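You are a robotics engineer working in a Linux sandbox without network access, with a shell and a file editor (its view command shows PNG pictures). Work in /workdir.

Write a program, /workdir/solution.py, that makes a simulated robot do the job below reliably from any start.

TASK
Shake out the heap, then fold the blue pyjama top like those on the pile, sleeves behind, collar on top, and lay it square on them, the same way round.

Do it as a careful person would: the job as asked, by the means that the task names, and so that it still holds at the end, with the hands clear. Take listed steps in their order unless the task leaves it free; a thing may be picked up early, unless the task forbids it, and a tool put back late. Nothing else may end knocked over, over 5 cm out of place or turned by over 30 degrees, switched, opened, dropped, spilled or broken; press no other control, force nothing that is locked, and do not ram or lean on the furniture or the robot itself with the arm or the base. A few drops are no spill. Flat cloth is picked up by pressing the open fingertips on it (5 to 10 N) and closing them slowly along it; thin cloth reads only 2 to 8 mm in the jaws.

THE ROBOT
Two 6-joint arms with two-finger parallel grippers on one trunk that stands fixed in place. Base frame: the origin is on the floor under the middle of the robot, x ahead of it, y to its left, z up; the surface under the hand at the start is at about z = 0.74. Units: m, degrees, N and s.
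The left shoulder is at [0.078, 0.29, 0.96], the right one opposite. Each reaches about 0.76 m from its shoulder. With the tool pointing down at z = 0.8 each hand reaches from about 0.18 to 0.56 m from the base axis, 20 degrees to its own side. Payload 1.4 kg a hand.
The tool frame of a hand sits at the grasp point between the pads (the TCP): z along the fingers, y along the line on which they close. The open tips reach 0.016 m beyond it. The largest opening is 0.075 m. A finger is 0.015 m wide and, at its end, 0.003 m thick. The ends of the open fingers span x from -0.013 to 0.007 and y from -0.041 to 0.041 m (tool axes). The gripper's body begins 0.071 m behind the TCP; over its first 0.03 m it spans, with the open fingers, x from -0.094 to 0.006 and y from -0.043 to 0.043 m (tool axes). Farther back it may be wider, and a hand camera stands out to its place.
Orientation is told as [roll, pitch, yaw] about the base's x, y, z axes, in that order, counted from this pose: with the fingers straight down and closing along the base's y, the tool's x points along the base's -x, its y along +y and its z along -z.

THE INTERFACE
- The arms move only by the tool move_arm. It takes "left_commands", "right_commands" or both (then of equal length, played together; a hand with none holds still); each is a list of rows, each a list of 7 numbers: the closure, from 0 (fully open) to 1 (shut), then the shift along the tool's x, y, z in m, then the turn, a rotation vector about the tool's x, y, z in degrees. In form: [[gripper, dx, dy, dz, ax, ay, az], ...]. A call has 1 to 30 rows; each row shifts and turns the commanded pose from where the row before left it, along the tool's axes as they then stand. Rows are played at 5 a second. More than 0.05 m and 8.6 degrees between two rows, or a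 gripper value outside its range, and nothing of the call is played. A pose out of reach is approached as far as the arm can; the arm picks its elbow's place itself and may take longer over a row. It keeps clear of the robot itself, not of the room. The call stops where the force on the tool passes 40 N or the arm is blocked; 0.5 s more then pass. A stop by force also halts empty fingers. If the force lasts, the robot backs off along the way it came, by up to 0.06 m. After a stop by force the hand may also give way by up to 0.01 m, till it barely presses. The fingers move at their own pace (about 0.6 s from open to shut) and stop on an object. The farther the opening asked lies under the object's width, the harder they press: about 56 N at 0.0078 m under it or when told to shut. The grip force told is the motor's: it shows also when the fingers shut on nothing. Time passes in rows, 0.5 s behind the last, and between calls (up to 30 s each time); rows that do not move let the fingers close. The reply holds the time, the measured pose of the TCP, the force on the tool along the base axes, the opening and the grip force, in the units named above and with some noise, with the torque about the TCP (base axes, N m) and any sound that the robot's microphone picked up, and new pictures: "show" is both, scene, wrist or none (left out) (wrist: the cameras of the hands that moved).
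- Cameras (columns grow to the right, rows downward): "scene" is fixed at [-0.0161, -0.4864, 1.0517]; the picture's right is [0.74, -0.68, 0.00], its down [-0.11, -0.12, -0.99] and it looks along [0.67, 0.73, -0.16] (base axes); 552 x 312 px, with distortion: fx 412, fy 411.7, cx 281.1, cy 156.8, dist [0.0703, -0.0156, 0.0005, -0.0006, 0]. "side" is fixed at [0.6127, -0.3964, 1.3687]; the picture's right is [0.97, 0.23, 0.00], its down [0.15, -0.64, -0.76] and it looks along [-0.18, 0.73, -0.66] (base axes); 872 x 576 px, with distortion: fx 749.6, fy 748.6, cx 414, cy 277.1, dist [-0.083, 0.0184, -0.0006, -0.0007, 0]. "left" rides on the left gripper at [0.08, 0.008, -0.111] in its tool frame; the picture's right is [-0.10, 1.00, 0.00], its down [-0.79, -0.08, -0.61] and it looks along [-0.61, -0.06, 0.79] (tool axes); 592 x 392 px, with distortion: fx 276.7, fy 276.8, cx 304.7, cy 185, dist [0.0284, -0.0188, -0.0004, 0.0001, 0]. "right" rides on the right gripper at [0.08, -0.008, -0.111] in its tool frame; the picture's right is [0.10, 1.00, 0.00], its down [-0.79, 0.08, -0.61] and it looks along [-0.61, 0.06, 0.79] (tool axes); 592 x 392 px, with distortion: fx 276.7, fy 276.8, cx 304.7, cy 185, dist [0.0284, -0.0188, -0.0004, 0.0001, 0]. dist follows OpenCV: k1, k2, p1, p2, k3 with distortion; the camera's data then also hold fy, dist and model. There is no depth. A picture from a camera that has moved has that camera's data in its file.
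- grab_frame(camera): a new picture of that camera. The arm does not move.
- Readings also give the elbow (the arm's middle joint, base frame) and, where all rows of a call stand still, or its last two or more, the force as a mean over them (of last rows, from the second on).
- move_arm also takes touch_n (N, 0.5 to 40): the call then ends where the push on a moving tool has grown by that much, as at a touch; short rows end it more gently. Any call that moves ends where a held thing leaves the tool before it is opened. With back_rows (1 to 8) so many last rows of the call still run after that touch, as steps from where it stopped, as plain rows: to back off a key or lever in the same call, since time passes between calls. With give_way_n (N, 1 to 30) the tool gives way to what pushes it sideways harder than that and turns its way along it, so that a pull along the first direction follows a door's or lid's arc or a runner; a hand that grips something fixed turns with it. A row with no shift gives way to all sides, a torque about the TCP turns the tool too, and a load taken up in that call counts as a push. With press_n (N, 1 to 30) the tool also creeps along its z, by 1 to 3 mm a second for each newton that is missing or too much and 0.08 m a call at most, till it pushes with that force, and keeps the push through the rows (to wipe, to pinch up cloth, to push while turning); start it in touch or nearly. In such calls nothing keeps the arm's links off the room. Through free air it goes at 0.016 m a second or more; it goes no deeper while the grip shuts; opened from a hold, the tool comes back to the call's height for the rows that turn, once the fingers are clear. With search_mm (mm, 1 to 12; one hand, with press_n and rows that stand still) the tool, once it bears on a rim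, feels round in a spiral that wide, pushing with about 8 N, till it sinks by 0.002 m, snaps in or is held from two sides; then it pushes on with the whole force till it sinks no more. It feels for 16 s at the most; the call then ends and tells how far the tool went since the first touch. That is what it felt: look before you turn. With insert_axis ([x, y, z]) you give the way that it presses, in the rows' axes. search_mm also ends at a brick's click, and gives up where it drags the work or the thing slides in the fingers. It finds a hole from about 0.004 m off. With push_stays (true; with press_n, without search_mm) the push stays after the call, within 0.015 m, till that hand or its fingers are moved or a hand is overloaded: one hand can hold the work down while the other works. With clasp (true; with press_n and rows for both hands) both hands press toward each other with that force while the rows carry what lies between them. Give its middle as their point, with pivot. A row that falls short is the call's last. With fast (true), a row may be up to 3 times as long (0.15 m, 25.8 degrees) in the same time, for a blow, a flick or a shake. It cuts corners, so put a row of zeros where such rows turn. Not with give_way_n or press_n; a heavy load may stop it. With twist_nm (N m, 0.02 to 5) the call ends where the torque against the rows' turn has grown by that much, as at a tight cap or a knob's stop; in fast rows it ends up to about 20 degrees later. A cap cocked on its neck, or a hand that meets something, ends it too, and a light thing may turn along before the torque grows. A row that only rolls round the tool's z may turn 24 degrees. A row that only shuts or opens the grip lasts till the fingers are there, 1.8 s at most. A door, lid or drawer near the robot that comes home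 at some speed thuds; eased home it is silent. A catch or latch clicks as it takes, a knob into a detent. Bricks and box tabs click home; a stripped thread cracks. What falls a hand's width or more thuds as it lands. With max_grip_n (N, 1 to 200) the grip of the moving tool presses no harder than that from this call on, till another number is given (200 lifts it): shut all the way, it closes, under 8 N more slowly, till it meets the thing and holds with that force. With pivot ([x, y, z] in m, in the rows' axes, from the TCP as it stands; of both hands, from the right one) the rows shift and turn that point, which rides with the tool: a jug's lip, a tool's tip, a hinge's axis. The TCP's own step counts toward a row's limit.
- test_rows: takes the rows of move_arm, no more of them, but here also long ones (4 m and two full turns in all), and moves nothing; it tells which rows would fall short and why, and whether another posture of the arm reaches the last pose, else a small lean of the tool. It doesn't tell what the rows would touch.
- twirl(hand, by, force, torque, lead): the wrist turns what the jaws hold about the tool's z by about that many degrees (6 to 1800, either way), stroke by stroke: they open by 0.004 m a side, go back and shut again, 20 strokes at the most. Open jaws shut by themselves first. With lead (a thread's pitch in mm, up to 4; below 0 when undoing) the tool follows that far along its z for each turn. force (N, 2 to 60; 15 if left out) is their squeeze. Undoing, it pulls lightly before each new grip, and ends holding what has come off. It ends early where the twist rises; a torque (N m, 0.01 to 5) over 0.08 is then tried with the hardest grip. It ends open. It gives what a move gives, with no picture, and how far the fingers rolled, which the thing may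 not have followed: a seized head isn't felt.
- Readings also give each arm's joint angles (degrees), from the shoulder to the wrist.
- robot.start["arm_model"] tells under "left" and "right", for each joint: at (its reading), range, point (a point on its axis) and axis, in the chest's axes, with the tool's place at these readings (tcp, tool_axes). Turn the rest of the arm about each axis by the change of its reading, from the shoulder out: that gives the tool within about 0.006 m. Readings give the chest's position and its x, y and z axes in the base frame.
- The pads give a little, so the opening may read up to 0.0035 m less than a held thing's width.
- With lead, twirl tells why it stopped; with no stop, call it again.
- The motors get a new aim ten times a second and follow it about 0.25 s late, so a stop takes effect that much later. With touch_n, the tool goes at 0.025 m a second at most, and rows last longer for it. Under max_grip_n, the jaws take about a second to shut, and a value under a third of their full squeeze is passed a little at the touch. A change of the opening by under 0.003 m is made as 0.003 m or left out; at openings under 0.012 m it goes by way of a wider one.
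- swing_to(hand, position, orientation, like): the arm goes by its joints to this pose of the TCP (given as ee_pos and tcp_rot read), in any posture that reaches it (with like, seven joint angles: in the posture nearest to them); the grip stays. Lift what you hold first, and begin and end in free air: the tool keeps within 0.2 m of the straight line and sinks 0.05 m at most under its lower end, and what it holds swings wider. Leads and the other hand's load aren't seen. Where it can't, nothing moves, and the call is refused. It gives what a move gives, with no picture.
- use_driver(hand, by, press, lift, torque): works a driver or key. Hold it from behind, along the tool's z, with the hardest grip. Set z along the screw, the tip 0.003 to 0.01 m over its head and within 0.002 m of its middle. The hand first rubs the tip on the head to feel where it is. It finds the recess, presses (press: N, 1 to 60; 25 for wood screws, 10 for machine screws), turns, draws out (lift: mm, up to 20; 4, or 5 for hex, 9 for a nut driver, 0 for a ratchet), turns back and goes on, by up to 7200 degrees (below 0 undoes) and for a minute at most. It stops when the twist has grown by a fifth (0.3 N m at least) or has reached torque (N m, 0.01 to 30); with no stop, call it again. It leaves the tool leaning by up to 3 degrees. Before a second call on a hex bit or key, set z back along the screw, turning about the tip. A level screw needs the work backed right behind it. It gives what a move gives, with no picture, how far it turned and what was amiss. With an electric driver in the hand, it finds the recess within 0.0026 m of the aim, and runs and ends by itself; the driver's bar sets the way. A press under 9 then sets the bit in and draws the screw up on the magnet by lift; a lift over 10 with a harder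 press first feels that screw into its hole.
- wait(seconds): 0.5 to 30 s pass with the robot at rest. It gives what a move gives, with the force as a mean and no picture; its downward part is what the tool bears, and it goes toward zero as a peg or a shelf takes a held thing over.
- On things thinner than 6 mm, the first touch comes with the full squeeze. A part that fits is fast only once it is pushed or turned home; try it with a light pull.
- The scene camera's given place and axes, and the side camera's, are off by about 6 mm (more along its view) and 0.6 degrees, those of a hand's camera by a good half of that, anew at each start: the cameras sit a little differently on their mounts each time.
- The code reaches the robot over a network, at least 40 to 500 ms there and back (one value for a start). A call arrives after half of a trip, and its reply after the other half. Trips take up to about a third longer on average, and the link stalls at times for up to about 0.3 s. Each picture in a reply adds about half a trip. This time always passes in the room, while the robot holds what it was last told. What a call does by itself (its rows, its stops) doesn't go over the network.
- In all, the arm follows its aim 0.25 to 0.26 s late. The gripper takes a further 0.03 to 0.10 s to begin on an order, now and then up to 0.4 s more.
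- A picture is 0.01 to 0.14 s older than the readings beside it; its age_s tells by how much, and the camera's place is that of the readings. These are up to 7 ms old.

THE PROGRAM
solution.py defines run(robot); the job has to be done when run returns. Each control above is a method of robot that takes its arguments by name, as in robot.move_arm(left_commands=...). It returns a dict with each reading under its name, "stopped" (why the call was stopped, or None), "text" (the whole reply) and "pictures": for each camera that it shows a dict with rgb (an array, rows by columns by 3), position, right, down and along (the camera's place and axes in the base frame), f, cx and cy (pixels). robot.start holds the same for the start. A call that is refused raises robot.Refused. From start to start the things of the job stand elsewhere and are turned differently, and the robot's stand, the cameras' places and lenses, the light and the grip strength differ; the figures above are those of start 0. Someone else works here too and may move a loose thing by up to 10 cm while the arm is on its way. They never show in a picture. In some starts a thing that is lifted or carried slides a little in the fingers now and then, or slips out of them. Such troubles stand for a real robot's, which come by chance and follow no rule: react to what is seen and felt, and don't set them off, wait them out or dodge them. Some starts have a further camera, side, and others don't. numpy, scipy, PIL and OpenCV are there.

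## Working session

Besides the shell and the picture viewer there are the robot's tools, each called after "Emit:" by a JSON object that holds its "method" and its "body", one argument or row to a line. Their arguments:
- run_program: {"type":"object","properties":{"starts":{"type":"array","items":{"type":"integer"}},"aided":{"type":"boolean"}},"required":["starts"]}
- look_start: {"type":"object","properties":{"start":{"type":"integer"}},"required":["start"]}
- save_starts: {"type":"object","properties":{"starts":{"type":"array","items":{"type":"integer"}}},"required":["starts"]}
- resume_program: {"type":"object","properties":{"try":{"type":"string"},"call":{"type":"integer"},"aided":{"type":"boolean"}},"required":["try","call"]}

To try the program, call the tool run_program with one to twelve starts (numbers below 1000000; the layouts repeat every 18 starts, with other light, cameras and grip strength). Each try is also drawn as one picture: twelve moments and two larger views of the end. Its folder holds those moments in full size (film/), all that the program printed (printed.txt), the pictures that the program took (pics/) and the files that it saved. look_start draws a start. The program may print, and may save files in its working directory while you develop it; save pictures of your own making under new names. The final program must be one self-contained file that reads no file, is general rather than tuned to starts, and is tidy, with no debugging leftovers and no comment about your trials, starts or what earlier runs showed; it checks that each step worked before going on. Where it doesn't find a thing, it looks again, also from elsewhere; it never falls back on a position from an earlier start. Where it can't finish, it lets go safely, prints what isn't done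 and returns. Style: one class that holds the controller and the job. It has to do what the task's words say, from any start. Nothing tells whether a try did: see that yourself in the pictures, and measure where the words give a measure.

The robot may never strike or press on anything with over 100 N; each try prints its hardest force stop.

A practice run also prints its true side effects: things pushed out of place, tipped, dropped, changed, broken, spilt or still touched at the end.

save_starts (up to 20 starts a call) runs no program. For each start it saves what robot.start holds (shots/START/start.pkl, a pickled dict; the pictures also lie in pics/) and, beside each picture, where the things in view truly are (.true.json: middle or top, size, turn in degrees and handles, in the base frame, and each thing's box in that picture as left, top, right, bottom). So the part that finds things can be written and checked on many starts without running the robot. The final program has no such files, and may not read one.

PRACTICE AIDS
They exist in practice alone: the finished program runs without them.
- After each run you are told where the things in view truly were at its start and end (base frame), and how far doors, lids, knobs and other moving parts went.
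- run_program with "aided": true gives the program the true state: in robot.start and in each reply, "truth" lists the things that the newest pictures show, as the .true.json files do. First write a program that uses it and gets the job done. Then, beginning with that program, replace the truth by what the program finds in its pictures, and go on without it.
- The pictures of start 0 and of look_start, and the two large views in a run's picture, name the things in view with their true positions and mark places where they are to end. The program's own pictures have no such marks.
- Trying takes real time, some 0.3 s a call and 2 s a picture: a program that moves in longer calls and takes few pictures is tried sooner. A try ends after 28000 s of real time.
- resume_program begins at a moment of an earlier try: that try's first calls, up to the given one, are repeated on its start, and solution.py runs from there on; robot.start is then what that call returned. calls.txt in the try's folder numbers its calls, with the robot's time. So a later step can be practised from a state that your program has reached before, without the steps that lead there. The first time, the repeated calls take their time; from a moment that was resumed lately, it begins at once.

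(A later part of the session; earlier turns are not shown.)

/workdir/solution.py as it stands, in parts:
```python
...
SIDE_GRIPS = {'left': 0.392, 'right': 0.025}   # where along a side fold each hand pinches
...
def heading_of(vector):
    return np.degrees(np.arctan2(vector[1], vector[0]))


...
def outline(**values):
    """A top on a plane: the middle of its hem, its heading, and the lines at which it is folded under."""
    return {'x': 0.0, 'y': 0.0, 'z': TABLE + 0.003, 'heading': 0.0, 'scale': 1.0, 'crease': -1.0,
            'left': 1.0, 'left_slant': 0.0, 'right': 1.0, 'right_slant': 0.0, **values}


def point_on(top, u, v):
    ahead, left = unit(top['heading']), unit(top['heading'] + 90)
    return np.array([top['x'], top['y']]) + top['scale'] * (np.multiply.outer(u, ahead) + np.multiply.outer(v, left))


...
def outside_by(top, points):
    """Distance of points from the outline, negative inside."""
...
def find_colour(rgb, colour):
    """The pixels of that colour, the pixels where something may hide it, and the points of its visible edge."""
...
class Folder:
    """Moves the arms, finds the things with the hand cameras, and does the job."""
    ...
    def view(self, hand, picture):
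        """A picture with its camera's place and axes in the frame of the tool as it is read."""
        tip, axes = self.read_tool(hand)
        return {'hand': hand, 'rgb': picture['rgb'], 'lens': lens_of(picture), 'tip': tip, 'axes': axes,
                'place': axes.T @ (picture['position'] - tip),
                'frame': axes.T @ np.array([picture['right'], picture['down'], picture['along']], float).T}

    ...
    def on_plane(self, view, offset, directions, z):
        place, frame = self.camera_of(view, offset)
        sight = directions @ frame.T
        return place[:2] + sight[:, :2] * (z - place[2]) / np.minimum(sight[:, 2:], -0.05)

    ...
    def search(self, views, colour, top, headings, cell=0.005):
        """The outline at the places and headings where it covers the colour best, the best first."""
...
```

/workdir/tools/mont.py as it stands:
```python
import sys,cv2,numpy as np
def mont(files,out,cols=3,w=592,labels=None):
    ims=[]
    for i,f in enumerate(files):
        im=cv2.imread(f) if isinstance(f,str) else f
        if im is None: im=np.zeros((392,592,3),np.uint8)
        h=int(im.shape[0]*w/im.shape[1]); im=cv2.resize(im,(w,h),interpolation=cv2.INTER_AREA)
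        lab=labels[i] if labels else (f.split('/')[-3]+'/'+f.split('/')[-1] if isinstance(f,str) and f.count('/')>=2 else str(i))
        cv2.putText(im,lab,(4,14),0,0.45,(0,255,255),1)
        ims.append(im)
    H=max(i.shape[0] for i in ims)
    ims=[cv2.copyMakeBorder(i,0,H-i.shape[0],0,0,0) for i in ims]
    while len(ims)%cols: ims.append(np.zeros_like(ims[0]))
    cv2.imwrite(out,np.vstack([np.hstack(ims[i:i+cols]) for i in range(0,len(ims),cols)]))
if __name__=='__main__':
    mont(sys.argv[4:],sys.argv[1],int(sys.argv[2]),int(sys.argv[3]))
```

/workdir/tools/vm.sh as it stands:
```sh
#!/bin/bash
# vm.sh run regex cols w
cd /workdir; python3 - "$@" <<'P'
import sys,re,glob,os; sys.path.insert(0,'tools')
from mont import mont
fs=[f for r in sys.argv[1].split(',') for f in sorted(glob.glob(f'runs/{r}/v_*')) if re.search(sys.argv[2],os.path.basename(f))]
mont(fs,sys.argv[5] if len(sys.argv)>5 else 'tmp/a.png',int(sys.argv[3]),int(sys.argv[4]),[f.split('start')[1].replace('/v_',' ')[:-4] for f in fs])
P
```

```bash
cd /workdir && cat > tmp/near.py <<'P'
import sys,pickle,re; sys.path.insert(0,'/workdir')
import numpy as np, solution as S
from solution import *
np.set_printoptions(precision=1,suppress=True,linewidth=200)
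def fit2(F,view,top,around,rot,dz,radius):
    edge=find_colour(view['rgb'],'blue')[2]
    d=np.c_[cv2.undistortPoints(edge[:,None],*view['lens'])[:,0],np.ones(len(edge))]
    off=F.offset[view['hand']]
    d=d[np.linalg.norm(F.on_plane(view,off,d,top['z'])-around,axis=1)<radius]; d=d[::1+len(d)//300]
    if len(d)<30: return None
    sig=np.r_[0.015,0.015,2,dz,[np.radians(rot)]*3]
    def un(g):
        v=g*sig; sh={**top,'x':top['x']+v[0],'y':top['y']+v[1],'heading':top['heading']+v[2]}
        return sh,F.on_plane(view,off+np.r_[v[4:],0,0,0],d,top['z']+v[3]),v
    def mis(g,t):
        sh,e,_=un(g); q=outside_by(sh,e); return np.r_[300*q/np.sqrt(1+(q/t)**2),g]
    g=np.zeros(7)
    for t in (0.04,0.012,0.004): g=least_squares(mis,g,args=(t,),max_nfev=20).x
    sh,e,v=un(g); q=outside_by(sh,e)
    return sh,v,np.median(abs(q))
for s in (7,13,15,25,21,24,14,17):
    L=pickle.load(open(f'/workdir/runs/010_start{s}/log.pkl','rb')); txt=open(f'/workdir/runs/010_start{s}/log.txt').read()
    m=re.search(r'neck=\[([^]]*)\] \[\[([^]]*)\], \[([^]]*)\]',txt); neck,a,b=[np.array(eval(x))[:2] for x in m.groups()]; o=(a+b)/2
    T=outline(x=o[0],y=o[1],heading=heading_of(neck-o))
    F=Folder.__new__(Folder); top=None; k=0
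    for e in L:
        if e[0]=='locate' and e[2]=='blue': top=e[3]
        if e[0]=='views' and len(e[2])==1 and k<2:
            k+=1; v=e[2][0]; F.offset=e[3]; h=v['hand']; u=SIDE_GRIPS[h]; ar=point_on(top,u,0.089); tr=point_on(T,u,0.089)
            out=f'{s} {h[0]} first-true {(ar-tr)*1000}'
            for rot,dz,rad in ((0.35,1e-5,0.16),(2,0.006,0.16),(2,0.006,0.35)):
                r=fit2(F,v,top,ar,rot,dz,rad)
                if r: out+=f' | {(point_on(r[0],u,0.089)-tr)*1000} dz{r[1][3]*1000:.0f} rot{np.degrees(r[1][4:])} res{r[2]*1000:.1f}'
            print(out)
P
python3 tmp/near.py;  tools/vm.sh 010_start7,010_start15,010_start24,010_start17 '_0(0[789]|1[0-9])_look_left' 2 592
```

```text
7 r first-true [ 4.9 -8.8] | [ 8.9 -4.5] dz0 rot[ 0.1 -0.  -0.1] res1.0 | [ 8.5 -6.3] dz2 rot[ 1.4 -0.6 -1.5] res1.2 | [ 9.5 -6.2] dz2 rot[ 0.9 -0.  -0.7] res0.7
7 l first-true [ 6.2 -2.7] | [-14.3  -4.7] dz-0 rot[ 0.2  0.3 -0. ] res1.3 | [-17.2  -4.2] dz-2 rot[ 0.6  4.3 -0.1] res0.8 | [-18.1  -4.6] dz-2 rot[ 1.   5.2 -0.2] res0.6
13 r first-true [ 5.1 -0.3] | [7.7 2.2] dz0 rot[-0. -0. -0.] res0.2 | [7.7 2. ] dz1 rot[-0.1 -0.3 -0.1] res0.2 | [6.6 2.2] dz2 rot[-0.6  0.5 -0.2] res0.2
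13 l first-true [5.  1.5] | [ 1.  -7.7] dz0 rot[-0.   0.3  0.1] res0.9 | [-9. -1.] dz2 rot[-0.5  4.8  0.3] res0.6 | [-6.7 -3.5] dz0 rot[0.4 5.  0.3] res0.5
15 r first-true [1.6 5.7] | [2.3 9.3] dz0 rot[ 0.  0. -0.] res0.2 | [2.1 8.8] dz0 rot[ 0.2  0.1 -0.2] res0.2 | [0.3 3.9] dz7 rot[1.8 0.3 0.1] res0.2
15 l first-true [ 2.4 10.1] | [-22.9  13.8] dz-0 rot[0.4 0.3 0. ] res1.4 | [-23.2  13.9] dz-5 rot[1.3 5.  1.2] res0.7 | [-23.2  13.4] dz-5 rot[1.5 5.4 1.1] res0.6
25 r first-true [11.8 -8.3] | [15.9 -7. ] dz0 rot[ 0.  -0.  -0.1] res0.9 | [15.5 -8.2] dz2 rot[ 0.8 -0.2 -1. ] res0.9 | [11.  -8.5] dz1 rot[0.2 0.5 0.6] res0.6
25 l first-true [11.4 -3.1] | [-5.3 -6.9] dz-0 rot[ 0.3  0.3 -0.1] res1.3 | [-8.4 -8.4] dz-3 rot[1.5 4.4 0.1] res0.7 | [-8.8 -8.7] dz-3 rot[1.7 4.9 0. ] res0.5
21 r first-true [10.   2.5] | [2.4 4.7] dz0 rot[ 0. -0. -0.] res0.2 | [2.6 4.4] dz0 rot[ 0.1 -0.2 -0. ] res0.2 | [4.8 6.1] dz3 rot[-1.5 -2.3 -1.5] res0.9
21 l first-true [ 8.3 -1.1] | [-19.    6.5] dz-0 rot[ 0.5  0.2 -0.2] res1.4 | [-19.8   3. ] dz-4 rot[ 1.9  4.8 -0.3] res0.8 | [-20.1   2.9] dz-4 rot[ 1.9  5.1 -0.4] res0.7
24 r first-true [ 7.4 -4.8] | [ 7.1 -3.9] dz0 rot[0. 0. 0.] res0.2 | [ 7.2 -4.1] dz0 rot[0.  0.  0.1] res0.2 | [ 7.9 -2.7] dz4 rot[-0.7  2.1 -1.3] res0.4
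24 l first-true [ 7.6 -0.5] | [-41.   0.] dz-0 rot[0.5 0.1 0.1] res1.0 | [-39.7  -0.5] dz-4 rot[2.3 2.7 2.9] res0.7 | [-41.5  -1. ] dz-3 rot[2.9 4.1 2.7] res0.6
14 r first-true [ 4.6 -1.3] | [-0.2  6.7] dz0 rot[ 0. -0. -0.] res0.2 | [-0.4  6. ] dz1 rot[ 0.3 -0.1 -0.2] res0.2 | [-0.6  5.8] dz1 rot[ 0.1 -0.1 -0.2] res0.2
14 l first-true [ 4.6 -4.2] | [-2.1 -5.7] dz0 rot[ 0.   0.3 -0. ] res0.8 | [-8.6 -2. ] dz0 rot[ 0.   3.7 -0.4] res0.5 | [-8.6 -2. ] dz0 rot[ 0.   4.  -0.5] res0.5
17 r first-true [-0.8 11.2] | [-33.1  42. ] dz0 rot[-0.1 -0.3 -0. ] res0.5 | [-29.9  39.7] dz2 rot[-1.  -2.8  0.2] res0.1 | [-30.7  28.2] dz9 rot[ 2.9 -4.9  1.9] res0.4
17 l first-true [-0.2  2.7] | [12.8  7.2] dz0 rot[-0.   0.2 -0. ] res0.4 | [4.4 9.7] dz5 rot[-0.1  1.1 -0.6] res0.3 | [ 3.8 10.1] dz5 rot[-0.2  1.2 -0.6] res0.3
```

View /workdir/tmp/a.png

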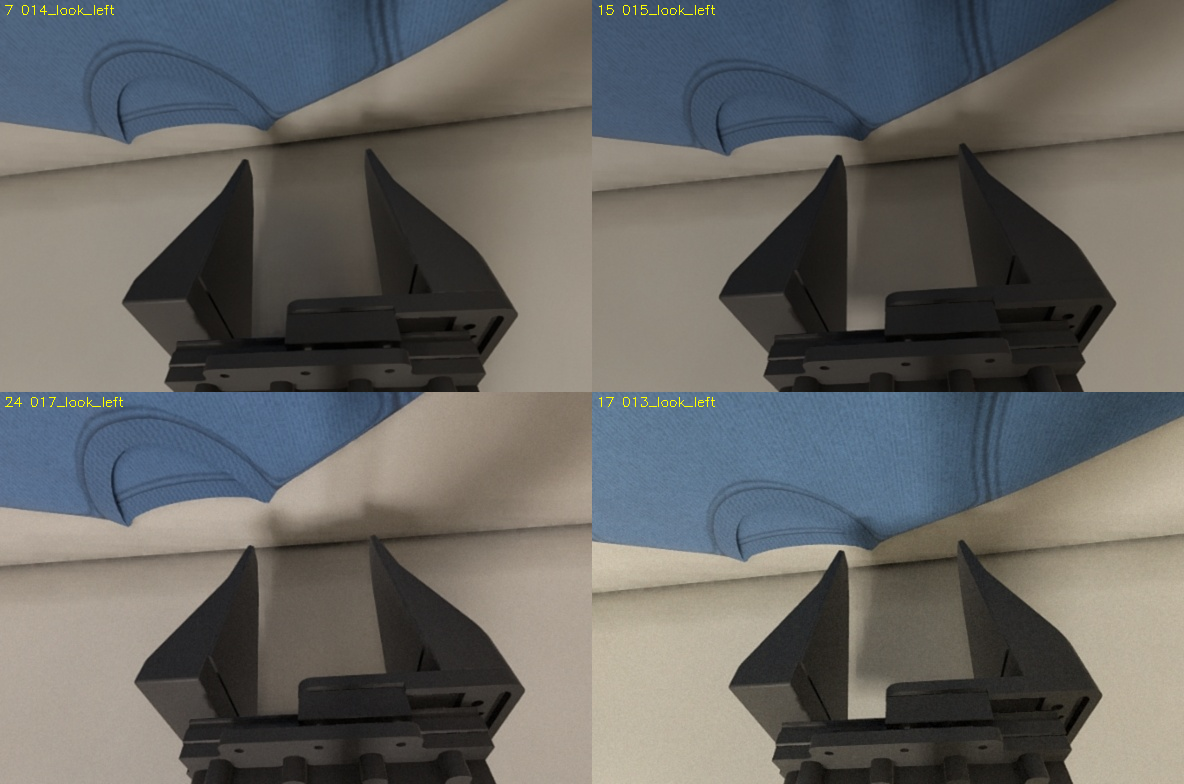

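```bash
cd /workdir; ls; cat mk.sh; cat src/a_head.py
```

```text
__pycache__
dev
mk.sh
pics
runs
shots
solution.py
src
start0
tmp
tools
#!/bin/bash
# mk.sh final | mk.sh dev [extra.py]
cd /workdir
if [ "$1" = final ]; then cat src/a_head.py src/b_ctrl.py src/c_job.py > solution.py
else shift; cat src/a_head.py src/b_ctrl.py src/c_job.py src/z_debug.py "$@" > solution.py; fi
python3 -m py_compile solution.py
"""Fold the blue pyjama top and lay it on the pile of folded tops.

The top stays face up throughout. For each fold the hands pinch the two ends of the fold line,
lift until the cloth beyond the line hangs free, and lay it down so that this part ends underneath.
The first lift takes the whole top into the air, where it is shaken out; the last one ends on the pile.

A pose is [x, y, z, yaw, tilt, lean] of the fingertips. Tilt turns the tool about the line on which
the fingers close, so both tips stay level; lean turns it sideways.
"""
import cv2
import numpy as np
from scipy.optimize import least_squares
from scipy.spatial import cKDTree
from scipy.spatial.transform import Rotation

HANDS = ('left', 'right')
TABLE = 0.74
TIP = 0.015                       # from the TCP to the fingertips
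DOWN = np.diag([-1.0, 1.0, -1.0])  # tool axes with the fingers straight down
UP = np.array([0, 0, 1.0, 0, 0, 0])

# The arm: base of each shoulder, link lengths, and the stand that carries both.
SHOULDER = {'left': np.array([0.06, 0.3, 0.96]), 'right': np.array([0.06, -0.3, 0.96])}
UPPER_ARM, FOREARM, WRIST, ELBOW_BEND = 0.264, 0.2522, 0.074, np.radians(13.76)
STAND_MIDDLE, STAND_HALF = np.array([0.04, 0, 0.83]), np.array([0.12, 0.41, 0.03])

# Balls that cover the gripper and its camera (x, y, z from the fingertips, radius), then the arm.
GRIPPER_BALLS = np.array(
    [[x, y, z, 0.008] for x in (-0.09, -0.044, 0.002) for y in (-0.042, 0.042) for z in (-0.089, -0.115)]
    + [[-0.044, 0, -0.14, 0.037], [-0.044, 0, -0.185, 0.045], [0.08, 0, -0.126, 0.02],
       [0.04, 0, -0.14, 0.012], [-0.005, 0, -0.05, 0.02]])
RADII = np.r_[GRIPPER_BALLS[:, 3], [0.05] * 2, [0.045] * 7]

# The cut of the tops: u runs from the hem to the collar, v from the middle to the left.
HALF_CUT = np.array([(0, 0.166), (0.263, 0.166), (0.247, 0.207), (0.340, 0.263), (0.399, 0.163),
                     (0.438, 0.066), (0.450, 0.055), (0.439, 0.037), (0.434, 0)])
CUT = np.vstack([HALF_CUT, HALF_CUT[-2::-1] * [1, -1]])
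LENGTH, HALF_SPAN = HALF_CUT.max(axis=0)
HALF_WIDTH = 0.089                # of a folded top
CREASE = 0.217                    # where it is folded across, so that the hem stays hidden
SIDE_GRIPS = {'left': 0.392, 'right': 0.025}   # where along a side fold each hand pinches
PINCH_OPENING = 0.06
PLEAT = 0.02                      # how far a pinched fold reaches up between the fingers


# ---------------------------------------------------------------- geometry

def unit(degrees):
    return np.array([np.cos(np.radians(degrees)), np.sin(np.radians(degrees))])


def heading_of(vector):
    return np.degrees(np.arctan2(vector[1], vector[0]))


def wrapped(degrees):
    return (degrees + 180) % 360 - 180


def dot(a, b):
    return (a * b).sum(-1)


def axes_of(poses):
    """Tool axes (as columns) of one pose or of many."""
    euler = np.asarray(poses, float)[..., [3, 5, 4]] * [1, 1, -1]
    turns = Rotation.from_euler('ZXY', euler.reshape(-1, 3), degrees=True).as_matrix()
    return (turns @ DOWN).reshape(euler.shape[:-1] + (3, 3))


def pose_of(point, axes):
    yaw, lean, tilt = Rotation.from_matrix(axes @ DOWN).as_euler('ZXY', degrees=True)
    return np.r_[point, yaw, -tilt, lean]


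def posture(hand, poses):
    """For each pose: the room left to the joints' limits (degrees), and the middles of the arm's balls."""
    tip, axes = poses[..., :3], axes_of(poses)
    x, z, base = axes[..., 0], axes[..., 2], SHOULDER[hand]
    knuckle = tip - (0.1663 + TIP) * z - 0.044 * x
    azimuth = np.arctan2(knuckle[..., 1] - base[1], knuckle[..., 0] - base[0])
    out = np.stack([np.cos(azimuth), np.sin(azimuth), 0 * azimuth], -1)
    side = np.cross([0, 0, 1.0], out)
    link = z - dot(z, side)[..., None] * side
    link /= np.linalg.norm(link, axis=-1, keepdims=True) + 1e-12
    wrist, shoulder = knuckle - WRIST * link, base + 0.02 * out
    ahead, above = dot(wrist - shoulder, out), (wrist - shoulder)[..., 2]
    span = np.hypot(ahead, above)
    bend = np.arccos(np.clip((span ** 2 - UPPER_ARM ** 2 - FOREARM ** 2) / (2 * UPPER_ARM * FOREARM), -1, 1))
    rise = np.arctan2(ahead, above) - np.arctan2(FOREARM * np.sin(bend), UPPER_ARM + FOREARM * np.cos(bend))
    pitch = np.arctan2(dot(link, out), link[..., 2]) - rise - bend - ELBOW_BEND
    swing = np.arcsin(np.clip(dot(z, side), -1, 1))
    across = np.cross(side, link)
    roll = np.arctan2(dot(np.cross(across, x), z), dot(across, x))
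    joints = np.degrees(np.stack([rise, bend + ELBOW_BEND, pitch, swing, roll], -1))
    slack = np.concatenate([700 * (UPPER_ARM + FOREARM - span)[..., None],
                            [118, 175, 88, 88, 118] - abs(wrapped(joints))], -1)
    elbow = shoulder + UPPER_ARM * (out * np.sin(rise)[..., None] + np.cos(rise)[..., None] * [0, 0, 1])
    arm = ([wrist, (wrist + knuckle) / 2] + [elbow + t * (wrist - elbow) for t in (0, 0.25, 0.5, 0.75)]
           + [shoulder + t * (elbow - shoulder) for t in (0.3, 0.55, 0.8)])
    gripper = tip[..., None, :] + np.einsum('...ij,kj->...ki', axes, GRIPPER_BALLS[:, :3])
    return slack, np.concatenate([gripper, np.stack(arm, -2)], -2)


def box_distance(points, half):
    beyond = abs(points) - half
    return np.linalg.norm(np.maximum(beyond, 0), axis=-1) + np.minimum(beyond.max(-1), 0)


def ball_gaps(one, other):
    apart = np.linalg.norm(one[..., :, None, :] - other[..., None, :, :], axis=-1)
    return (apart - RADII[:, None] - RADII).min(-1)


# ---------------------------------------------------------------- the outline of a top

def outline(**values):
    """A top on a plane: the middle of its hem, its heading, and the lines at which it is folded under."""
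    return {'x': 0.0, 'y': 0.0, 'z': TABLE + 0.003, 'heading': 0.0, 'scale': 1.0, 'crease': -1.0,
            'left': 1.0, 'left_slant': 0.0, 'right': 1.0, 'right_slant': 0.0, **values}


def point_on(top, u, v):
    ahead, left = unit(top['heading']), unit(top['heading'] + 90)
    return np.array([top['x'], top['y']]) + top['scale'] * (np.multiply.outer(u, ahead) + np.multiply.outer(v, left))


def middle_of(top):
    return point_on(top, (LENGTH + max(top['crease'], 0)) / 2, 0)


def cloth_coordinates(top, points):
    offset = (points[..., :2] - [top['x'], top['y']]) / top['scale']
    return offset @ unit(top['heading']), offset @ unit(top['heading'] + 90)


def fold_line(top, side, u):
    """How far from the middle the fold on that side lies."""
    return top[side] + top[side + '_slant'] * (u / LENGTH - 0.5)


def outside_by(top, points):
    """Distance of points from the outline, negative inside."""
    u, v = cloth_coordinates(top, points)
    edges = np.roll(CUT, -1, axis=0) - CUT
    du, dv = u[..., None] - CUT[:, 0], v[..., None] - CUT[:, 1]
    along = np.clip((du * edges[:, 0] + dv * edges[:, 1]) / dot(edges, edges), 0, 1)
    distance = np.hypot(du - along * edges[:, 0], dv - along * edges[:, 1]).min(-1)
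    crossings = ((dv < 0) != (dv < edges[:, 1])) & (du < edges[:, 0] * dv / (edges[:, 1] + 1e-12))
    distance = np.where(crossings.sum(-1) % 2, -distance, distance)
    return np.max([distance, v - fold_line(top, 'left', u), -v - fold_line(top, 'right', u), top['crease'] - u], 0)


def rim_of(top):
    """Points all round the outline."""
    steps = np.linspace(0, 1, 12, endpoint=False)[:, None, None]
    u, v = (CUT + steps * (np.roll(CUT, -1, axis=0) - CUT)).reshape(-1, 2).T
    u = np.maximum(u, top['crease'])
    return point_on(top, u, np.clip(v, -fold_line(top, 'right', u), fold_line(top, 'left', u)))


# ---------------------------------------------------------------- pictures

def find_colour(rgb, colour):
    """The pixels of that colour, the pixels where something may hide it, and the points of its visible edge."""
    red, green, blue = np.moveaxis(cv2.GaussianBlur(rgb.astype(np.float32), (0, 0), 0.8), 2, 0)
    total = red + green + blue + 12
    blueness, greenness = (blue - red) / total, (green - (red + blue) / 2) / total
    plain = (blueness > -0.14) & (blueness < 0.06) & (abs(greenness) < 0.05)
    light = np.percentile(total[plain], 85) if plain.any() else 0
    tint, least = (blueness, 0.08) if colour == 'blue' else (np.where(blueness > -0.12, greenness, 0), 0.06)
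    kernel = np.ones((5, 5), np.uint8)
    core = cv2.erode((tint > least).astype(np.uint8), kernel)
    dark = cv2.morphologyEx((plain & (total < 0.5 * light)).astype(np.uint8), cv2.MORPH_OPEN, kernel)
    printed = ((blueness < -0.14) & (greenness > 0.03)).astype(np.uint8)
    hidden = cv2.dilate(dark | cv2.erode(printed, kernel[:3, :3]), kernel, iterations=2) > 0
    hidden[:3], hidden[-3:], hidden[:, :3], hidden[:, -3:] = True, True, True, True
    mask = np.zeros_like(core)
    if core.sum() < 100:
        return mask > 0, hidden, np.zeros((0, 2))
    ground = plain & (total > 0.6 * light)
    level = 0.45 * np.median(tint[core > 0]) + 0.55 * (np.median(tint[ground]) if ground.any() else 0)
    found = (tint > level).astype(np.uint8) & cv2.dilate(core, kernel, iterations=3)
    contours = cv2.findContours(found, cv2.RETR_EXTERNAL, cv2.CHAIN_APPROX_NONE)[0]
    contours = [c for c in contours if len(c) > 40]
    cv2.drawContours(mask, contours, -1, 1, cv2.FILLED)
    edge = np.vstack([c[:, 0] for c in contours] + [np.zeros((0, 2), int)])
    return mask > 0, hidden, edge[~hidden[edge[:, 1], edge[:, 0]]].astype(float)


def lens_of(picture):
    matrix = [[picture['f'], 0, picture['cx']], [0, picture.get('fy', picture['f']), picture['cy']], [0, 0, 1]]
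    return np.array(matrix, float), np.array(picture.get('dist', np.zeros(5)), float)
```

```bash
cd /workdir; cat src/b_ctrl.py
```

```text
class Folder:
    """Moves the arms, finds the things with the hand cameras, and does the job."""

    def __init__(self, robot):
        self.robot = robot
        self.reading = robot.start
        self.offset = {hand: np.zeros(6) for hand in HANDS}   # true tool from read tool: turn, shift
        self.aim = {hand: self.measured(hand) for hand in HANDS}
        self.closure = {hand: float(np.clip(1 - self.opening(hand) / 0.075, 0, 1)) for hand in HANDS}
        self.holding = set()
        self.wall, self.left_wall, self.right_wall = 0.8, 0.39, -0.7
        self.pile = None

    # ------------------------------------------------------------ moving

    def read_tool(self, hand):
        axes = Rotation.from_euler('xyz', self.reading[hand + '_tcp_rot'], degrees=True).as_matrix() @ DOWN
        return self.reading[hand + '_ee_pos'] + TIP * axes[:, 2], axes

    def measured(self, hand):
        tip, axes = self.read_tool(hand)
        turn, shift = Rotation.from_rotvec(self.offset[hand][:3]).as_matrix(), self.offset[hand][3:]
        return pose_of(tip + axes @ shift, axes @ turn)

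    def opening(self, hand):
        return self.reading[hand + '_grip_width']

    def rows(self, hand, poses, closures):
        """The rows of move_arm that lead from the present aim through the poses."""
        poses = np.vstack([self.aim[hand], poses])
        axes = axes_of(poses) @ Rotation.from_rotvec(-self.offset[hand][:3]).as_matrix()
        tcp = poses[:, :3] - axes @ (self.offset[hand][3:] + [0, 0, TIP])
        shifts = np.einsum('nji,nj->ni', axes[:-1], np.diff(tcp, axis=0))
        turns = Rotation.from_matrix(axes[:-1].transpose(0, 2, 1) @ axes[1:]).as_rotvec(degrees=True)
        return np.c_[np.clip(closures, 0, 1), shifts, turns].tolist()

    def spaced(self, ways, step, turn):
        """Poses from the present aims through the ways' poses, in step for both hands."""
        keys = np.array([np.vstack([self.aim[hand], way]) for hand, way in ways.items()])
        tracks = []
        for start, end in zip(keys.transpose(1, 0, 2), keys.transpose(1, 0, 2)[1:]):
            size = max(np.linalg.norm((end - start)[:, :3], axis=1).max() / step,
                       abs(end - start)[:, 3:].sum(1).max() / turn)
            tracks.extend(np.linspace(start, end, max(int(np.ceil(size)), 1) + 1)[1:])
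        return dict(zip(ways, np.array(tracks).transpose(1, 0, 2)))

    def move(self, ways, closure=None, step=0.044, rest=0, **options):
        """Go straight through the poses. Tells whether the hands got to the end."""
        tracks = self.spaced(ways, step, 8.5)
        count = len(next(iter(tracks.values())))
        closures = {}
        for hand, track in tracks.items():
            last = self.closure[hand] if closure is None or hand in self.holding else closure
            closures[hand] = np.r_[np.linspace(self.closure[hand], last, count + 1)[1:], [last] * rest]
            tracks[hand] = np.vstack([track] + [track[-1]] * rest)
        for first in range(0, count + rest, 30):
            part = slice(first, first + 30)
            commands = {hand + '_commands': self.rows(hand, track[part], closures[hand][part])
                        for hand, track in tracks.items()}
            self.reading = self.robot.move_arm(**commands, **options)
            cut_short = self.reading.get('stopped') or any('reach' in key for key in self.reading)
            for hand, track in tracks.items():
                self.aim[hand], self.closure[hand] = track[part][-1].copy(), closures[hand][part][-1]
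                if cut_short:
                    self.aim[hand] = self.measured(hand)
                    if hand not in self.holding:
                        self.closure[hand] = float(np.clip(1 - self.opening(hand) / 0.075, 0, 1))
                elif 'press_n' in options:
                    self.aim[hand][:3] = self.measured(hand)[:3] - [0, 0, 0.003]
            if cut_short:
                return False
        return True

    def stay(self, hands, rows, closure=None, **options):
        """Rows that keep the aim, while the fingers move or the tool presses."""
        return self.move({hand: [self.aim[hand]] * rows for hand in hands}, closure, **options)

    def strain(self, tracks):
        """For each pose, how far it goes beyond the arms' reach, into the room or toward the other arm."""
        balls, terms = {}, []
        for hand in HANDS:
            slack, balls[hand] = posture(hand, tracks.get(hand, self.aim[hand]))
            if hand not in tracks:
                continue
            points = balls[hand]
            free = [box_distance(points - STAND_MIDDLE, STAND_HALF), points[..., 2] - TABLE, self.wall - points[..., 0],
                    self.left_wall - points[..., 1], points[..., 1] - self.right_wall]
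            if self.pile is not None:
                u, v = cloth_coordinates(self.pile, points)
                local = np.stack([u - (LENGTH + self.pile['crease']) / 2, v, points[..., 2] - TABLE], -1)
                free.append(box_distance(local, [0.118, 0.098, self.pile['z'] + 0.01 - TABLE]))
            free = np.stack([(distance - RADII).min(-1) for distance in free], -1)
            terms += [4 * np.maximum(4 - slack, 0), 2000 * np.maximum(0.014 - free, 0)]
        terms.append(800 * np.maximum(0.04 - ball_gaps(balls['left'], balls['right']), 0))
        return np.concatenate(terms, -1)

    def eased(self, tracks, firmness, before=None):
        """The tracks with their angles changed as little and as smoothly as the arms' limits allow."""
        hands = list(tracks)
        wanted = np.hstack([tracks[hand][:, 3:] for hand in hands])
        count, width = wanted.shape
        steps = np.eye(count) - np.eye(count, k=-1)
        smooth = np.kron(np.vstack([0.3 * steps, (steps @ steps)[1:]]), np.eye(width))
        start = np.tile(np.hstack([(before or self.aim)[hand][3:] for hand in hands]), count)
        weights = np.hstack([np.broadcast_to(firmness, (count, 3))] * len(hands)).ravel()
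        stiffness = smooth.T @ smooth + np.diag(weights ** 2)
        pull = smooth.T @ smooth @ start + weights ** 2 * wanted.ravel()

        def turned(angles):
            parts = np.hsplit(angles.reshape(count, width), len(hands))
            return {hand: np.c_[tracks[hand][:, :3], part] for hand, part in zip(hands, parts)}

        def cost(angles):
            return (self.strain(turned(angles)) ** 2).sum() + angles @ stiffness @ angles - 2 * pull @ angles

        angles, damping = wanted.ravel().copy(), 0.01
        for _ in range(60):
            strain, now = self.strain(turned(angles)), cost(angles)
            slopes = np.stack([self.strain(turned(angles + np.tile(nudge, count))) - strain
                               for nudge in 0.05 * np.eye(width)], -1) / 0.05
            matrix = stiffness.copy()
            for row, slope in enumerate(slopes):
                block = slice(row * width, (row + 1) * width)
                matrix[block, block] += slope.T @ slope
            gradient = np.einsum('nkw,nk->nw', slopes, strain).ravel() + stiffness @ angles - pull
            for _ in range(8):
                trial = angles - np.clip(np.linalg.solve(matrix + damping * np.eye(len(angles)), gradient), -6, 6)
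                gain = now - cost(trial)
                if gain > 0:
                    angles, damping = trial, damping / 4
                    break
                damping = 5 * damping + 0.01
            if gain < 0.05:
                break
        return turned(angles)

    def follow(self, ways, closure=None, step=0.03, rest=0, exact=False, firmness=(0.3, 0.1, 0.1)):
        """Go through the poses with angles that suit the arms; with exact, the last angles are kept."""
        for _ in range(3):
            tracks = self.spaced(ways, step, 8.0)
            weights = np.tile(firmness, (len(next(iter(tracks.values()))), 1))
            if exact:
                weights[-1] = 100
            done = self.move(self.eased(tracks, weights), closure, rest=rest)
            if done or any(self.opening(hand) < 0.001 for hand in self.holding):
                return done
            missed = sum(np.linalg.norm(track[:, :3] - self.aim[hand][:3], axis=1) for hand, track in tracks.items())
            ways = {hand: track[min(missed.argmin() + 2, len(track) - 1):] for hand, track in tracks.items()}
        return False

    # ------------------------------------------------------------ seeing

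    def view(self, hand, picture):
        """A picture with its camera's place and axes in the frame of the tool as it is read."""
        tip, axes = self.read_tool(hand)
        return {'hand': hand, 'rgb': picture['rgb'], 'lens': lens_of(picture), 'tip': tip, 'axes': axes,
                'place': axes.T @ (picture['position'] - tip),
                'frame': axes.T @ np.array([picture['right'], picture['down'], picture['along']], float).T}

    def snap(self, hands=HANDS):
        views = []
        for hand in hands:
            picture = self.robot.grab_frame(camera=hand)['pictures'][hand]
            views.append(self.view(hand, picture))
        return views

    @staticmethod
    def camera_of(view, offset):
        turn = Rotation.from_rotvec(offset[:3]).as_matrix()
        return view['tip'] + view['axes'] @ (offset[3:] + turn @ view['place']), view['axes'] @ turn @ view['frame']

    def on_plane(self, view, offset, directions, z):
        place, frame = self.camera_of(view, offset)
        sight = directions @ frame.T
        return place[:2] + sight[:, :2] * (z - place[2]) / np.minimum(sight[:, 2:], -0.05)

    def survey(self, views, colour, z, cell=0.005):
        """A map of the plane at height z: 1 where the colour is seen, -1 where it is not, 0 where hidden."""
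        grid = np.stack(np.meshgrid(np.arange(-0.2, 1.1, cell), np.arange(-1.0, 0.8, cell), indexing='ij'), -1)
        votes = np.zeros(grid.shape[:2], np.float32)
        for view in views:
            mask, hidden, _ = find_colour(view['rgb'], colour)
            place, frame = self.camera_of(view, self.offset[view['hand']])
            local = (np.dstack([grid, np.full(votes.shape, z)]) - place) @ frame
            near = np.hypot(local[..., 0], local[..., 1]) < 1.4 * local[..., 2]
            pixels = np.full(grid.shape, -1, np.float32)
            pixels[near] = cv2.projectPoints(local[near], np.zeros(3), np.zeros(3), *view['lens'])[0][:, 0]
            seen = np.where(mask, 1, np.where(hidden, 0, -0.7)).astype(np.float32)
            votes += cv2.remap(seen, pixels, None, cv2.INTER_NEAREST)
        return grid, np.sign(votes)

    def search(self, views, colour, top, headings, cell=0.005):
        """The outline at the places and headings where it covers the colour best, the best first."""
        grid, votes = self.survey(views, colour, top['z'], cell)
        middle_u = (LENGTH + max(top['crease'], 0)) / 2
        half = int((LENGTH - middle_u + 0.09) / cell)
        patch = (np.stack(np.mgrid[-half:half + 1, -half:half + 1], -1)) * cell
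        found = []
        for heading in headings:
            x, y = -middle_u * unit(heading)
            inside = outside_by({**top, 'x': x, 'y': y, 'heading': heading}, patch) < 0
            scores = cv2.matchTemplate(votes, inside.astype(np.float32), cv2.TM_CCORR)
            row, column = np.unravel_index(scores.argmax(), scores.shape)
            x, y = grid[row + half, column + half] + [x, y]
            found.append((scores[row, column], {**top, 'x': x, 'y': y, 'heading': float(heading)}))
        return [shape for _, shape in sorted(found, key=lambda pair: -pair[0])]

    def locate(self, views, colour, top, spread, turn, calibrate=False):
        """The best fit of the outline anywhere on the table, turned by up to turn degrees."""
        guesses = []
        for guess in self.search(views, colour, top, top['heading'] + np.arange(-turn, turn + 1, 10)):
            if all(abs(wrapped(guess['heading'] - other['heading'])) > 25 for other in guesses):
                guesses.append(guess)
        fits = [self.fit(views, colour, guess, spread, calibrate) for guess in guesses[:6]]
        return max(fits, key=lambda shape: shape['seen'] + shape['agrees'])

    def fit(self, views, colour, top, spread, calibrate=False, around=None):
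        """Fit the outline to the colour's edges. Spread names the values to fit and how far each may be off.

        With calibrate, the offsets of the true tools from the read ones are fitted too; with around, only
        edges near that point count. The result tells how much of the outline was seen, how much of the
        edge agrees, and how far any of it sticks out.
        """
        rays = []
        for view in views:
            edge = find_colour(view['rgb'], colour)[2]
            if len(edge) < 30:
                continue
            directions = np.c_[cv2.undistortPoints(edge[:, None], *view['lens'])[:, 0], np.ones(len(edge))]
            if around is not None:
                spots = self.on_plane(view, self.offset[view['hand']], directions, top['z'])
                directions = directions[np.linalg.norm(spots - around, axis=1) < 0.16]
            if len(directions) >= 30:
                rays.append((view, directions[::1 + len(directions) // 300]))
        if not rays:
            return {**top, 'seen': 0.0, 'agrees': 0.0, 'sticks_out': 0.0}
        spread = {'x': 0.05, 'y': 0.05, 'heading': 10.0, **spread}
        tools = np.tile(np.r_[[np.radians(3)] * 3, [0.003] * 3], 2 * calibrate)
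        sigmas = np.r_[list(spread.values()), tools, [np.radians(0.35)] * 3 * len(rays)]

        def unpack(guess):
            values, offsets, wobbles = np.split(guess * sigmas, [len(spread), len(spread) + len(tools)])
            shape = {**top, **{name: top[name] + value for name, value in zip(spread, values)}}
            offsets = dict(zip(HANDS, offsets.reshape(2, 6))) if calibrate else self.offset
            edges = [self.on_plane(view, offsets[view['hand']] + np.r_[wobble, 0, 0, 0], directions, shape['z'])
                     for (view, directions), wobble in zip(rays, wobbles.reshape(-1, 3))]
            return shape, offsets, np.vstack(edges)

        def misfit(guess, tolerance):
            shape, _, edges = unpack(guess)
            distance = outside_by(shape, edges)
            return np.r_[300 * distance / np.sqrt(1 + (distance / tolerance) ** 2), guess]

        guess = np.zeros(len(sigmas))
        for tolerance in (0.04, 0.012, 0.004):
            guess = least_squares(misfit, guess, args=(tolerance,), max_nfev=15, ftol=1e-4).x
        shape, offsets, edges = unpack(guess)
        distance = outside_by(shape, edges)
        shape['seen'] = np.mean(cKDTree(edges).query(rim_of(shape))[0] < 0.012)
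        shape['agrees'] = np.mean(abs(distance) < 0.008)
        shape['sticks_out'] = np.percentile(distance, 98)
        if calibrate:
            shape['offsets'] = offsets
        return shape
```

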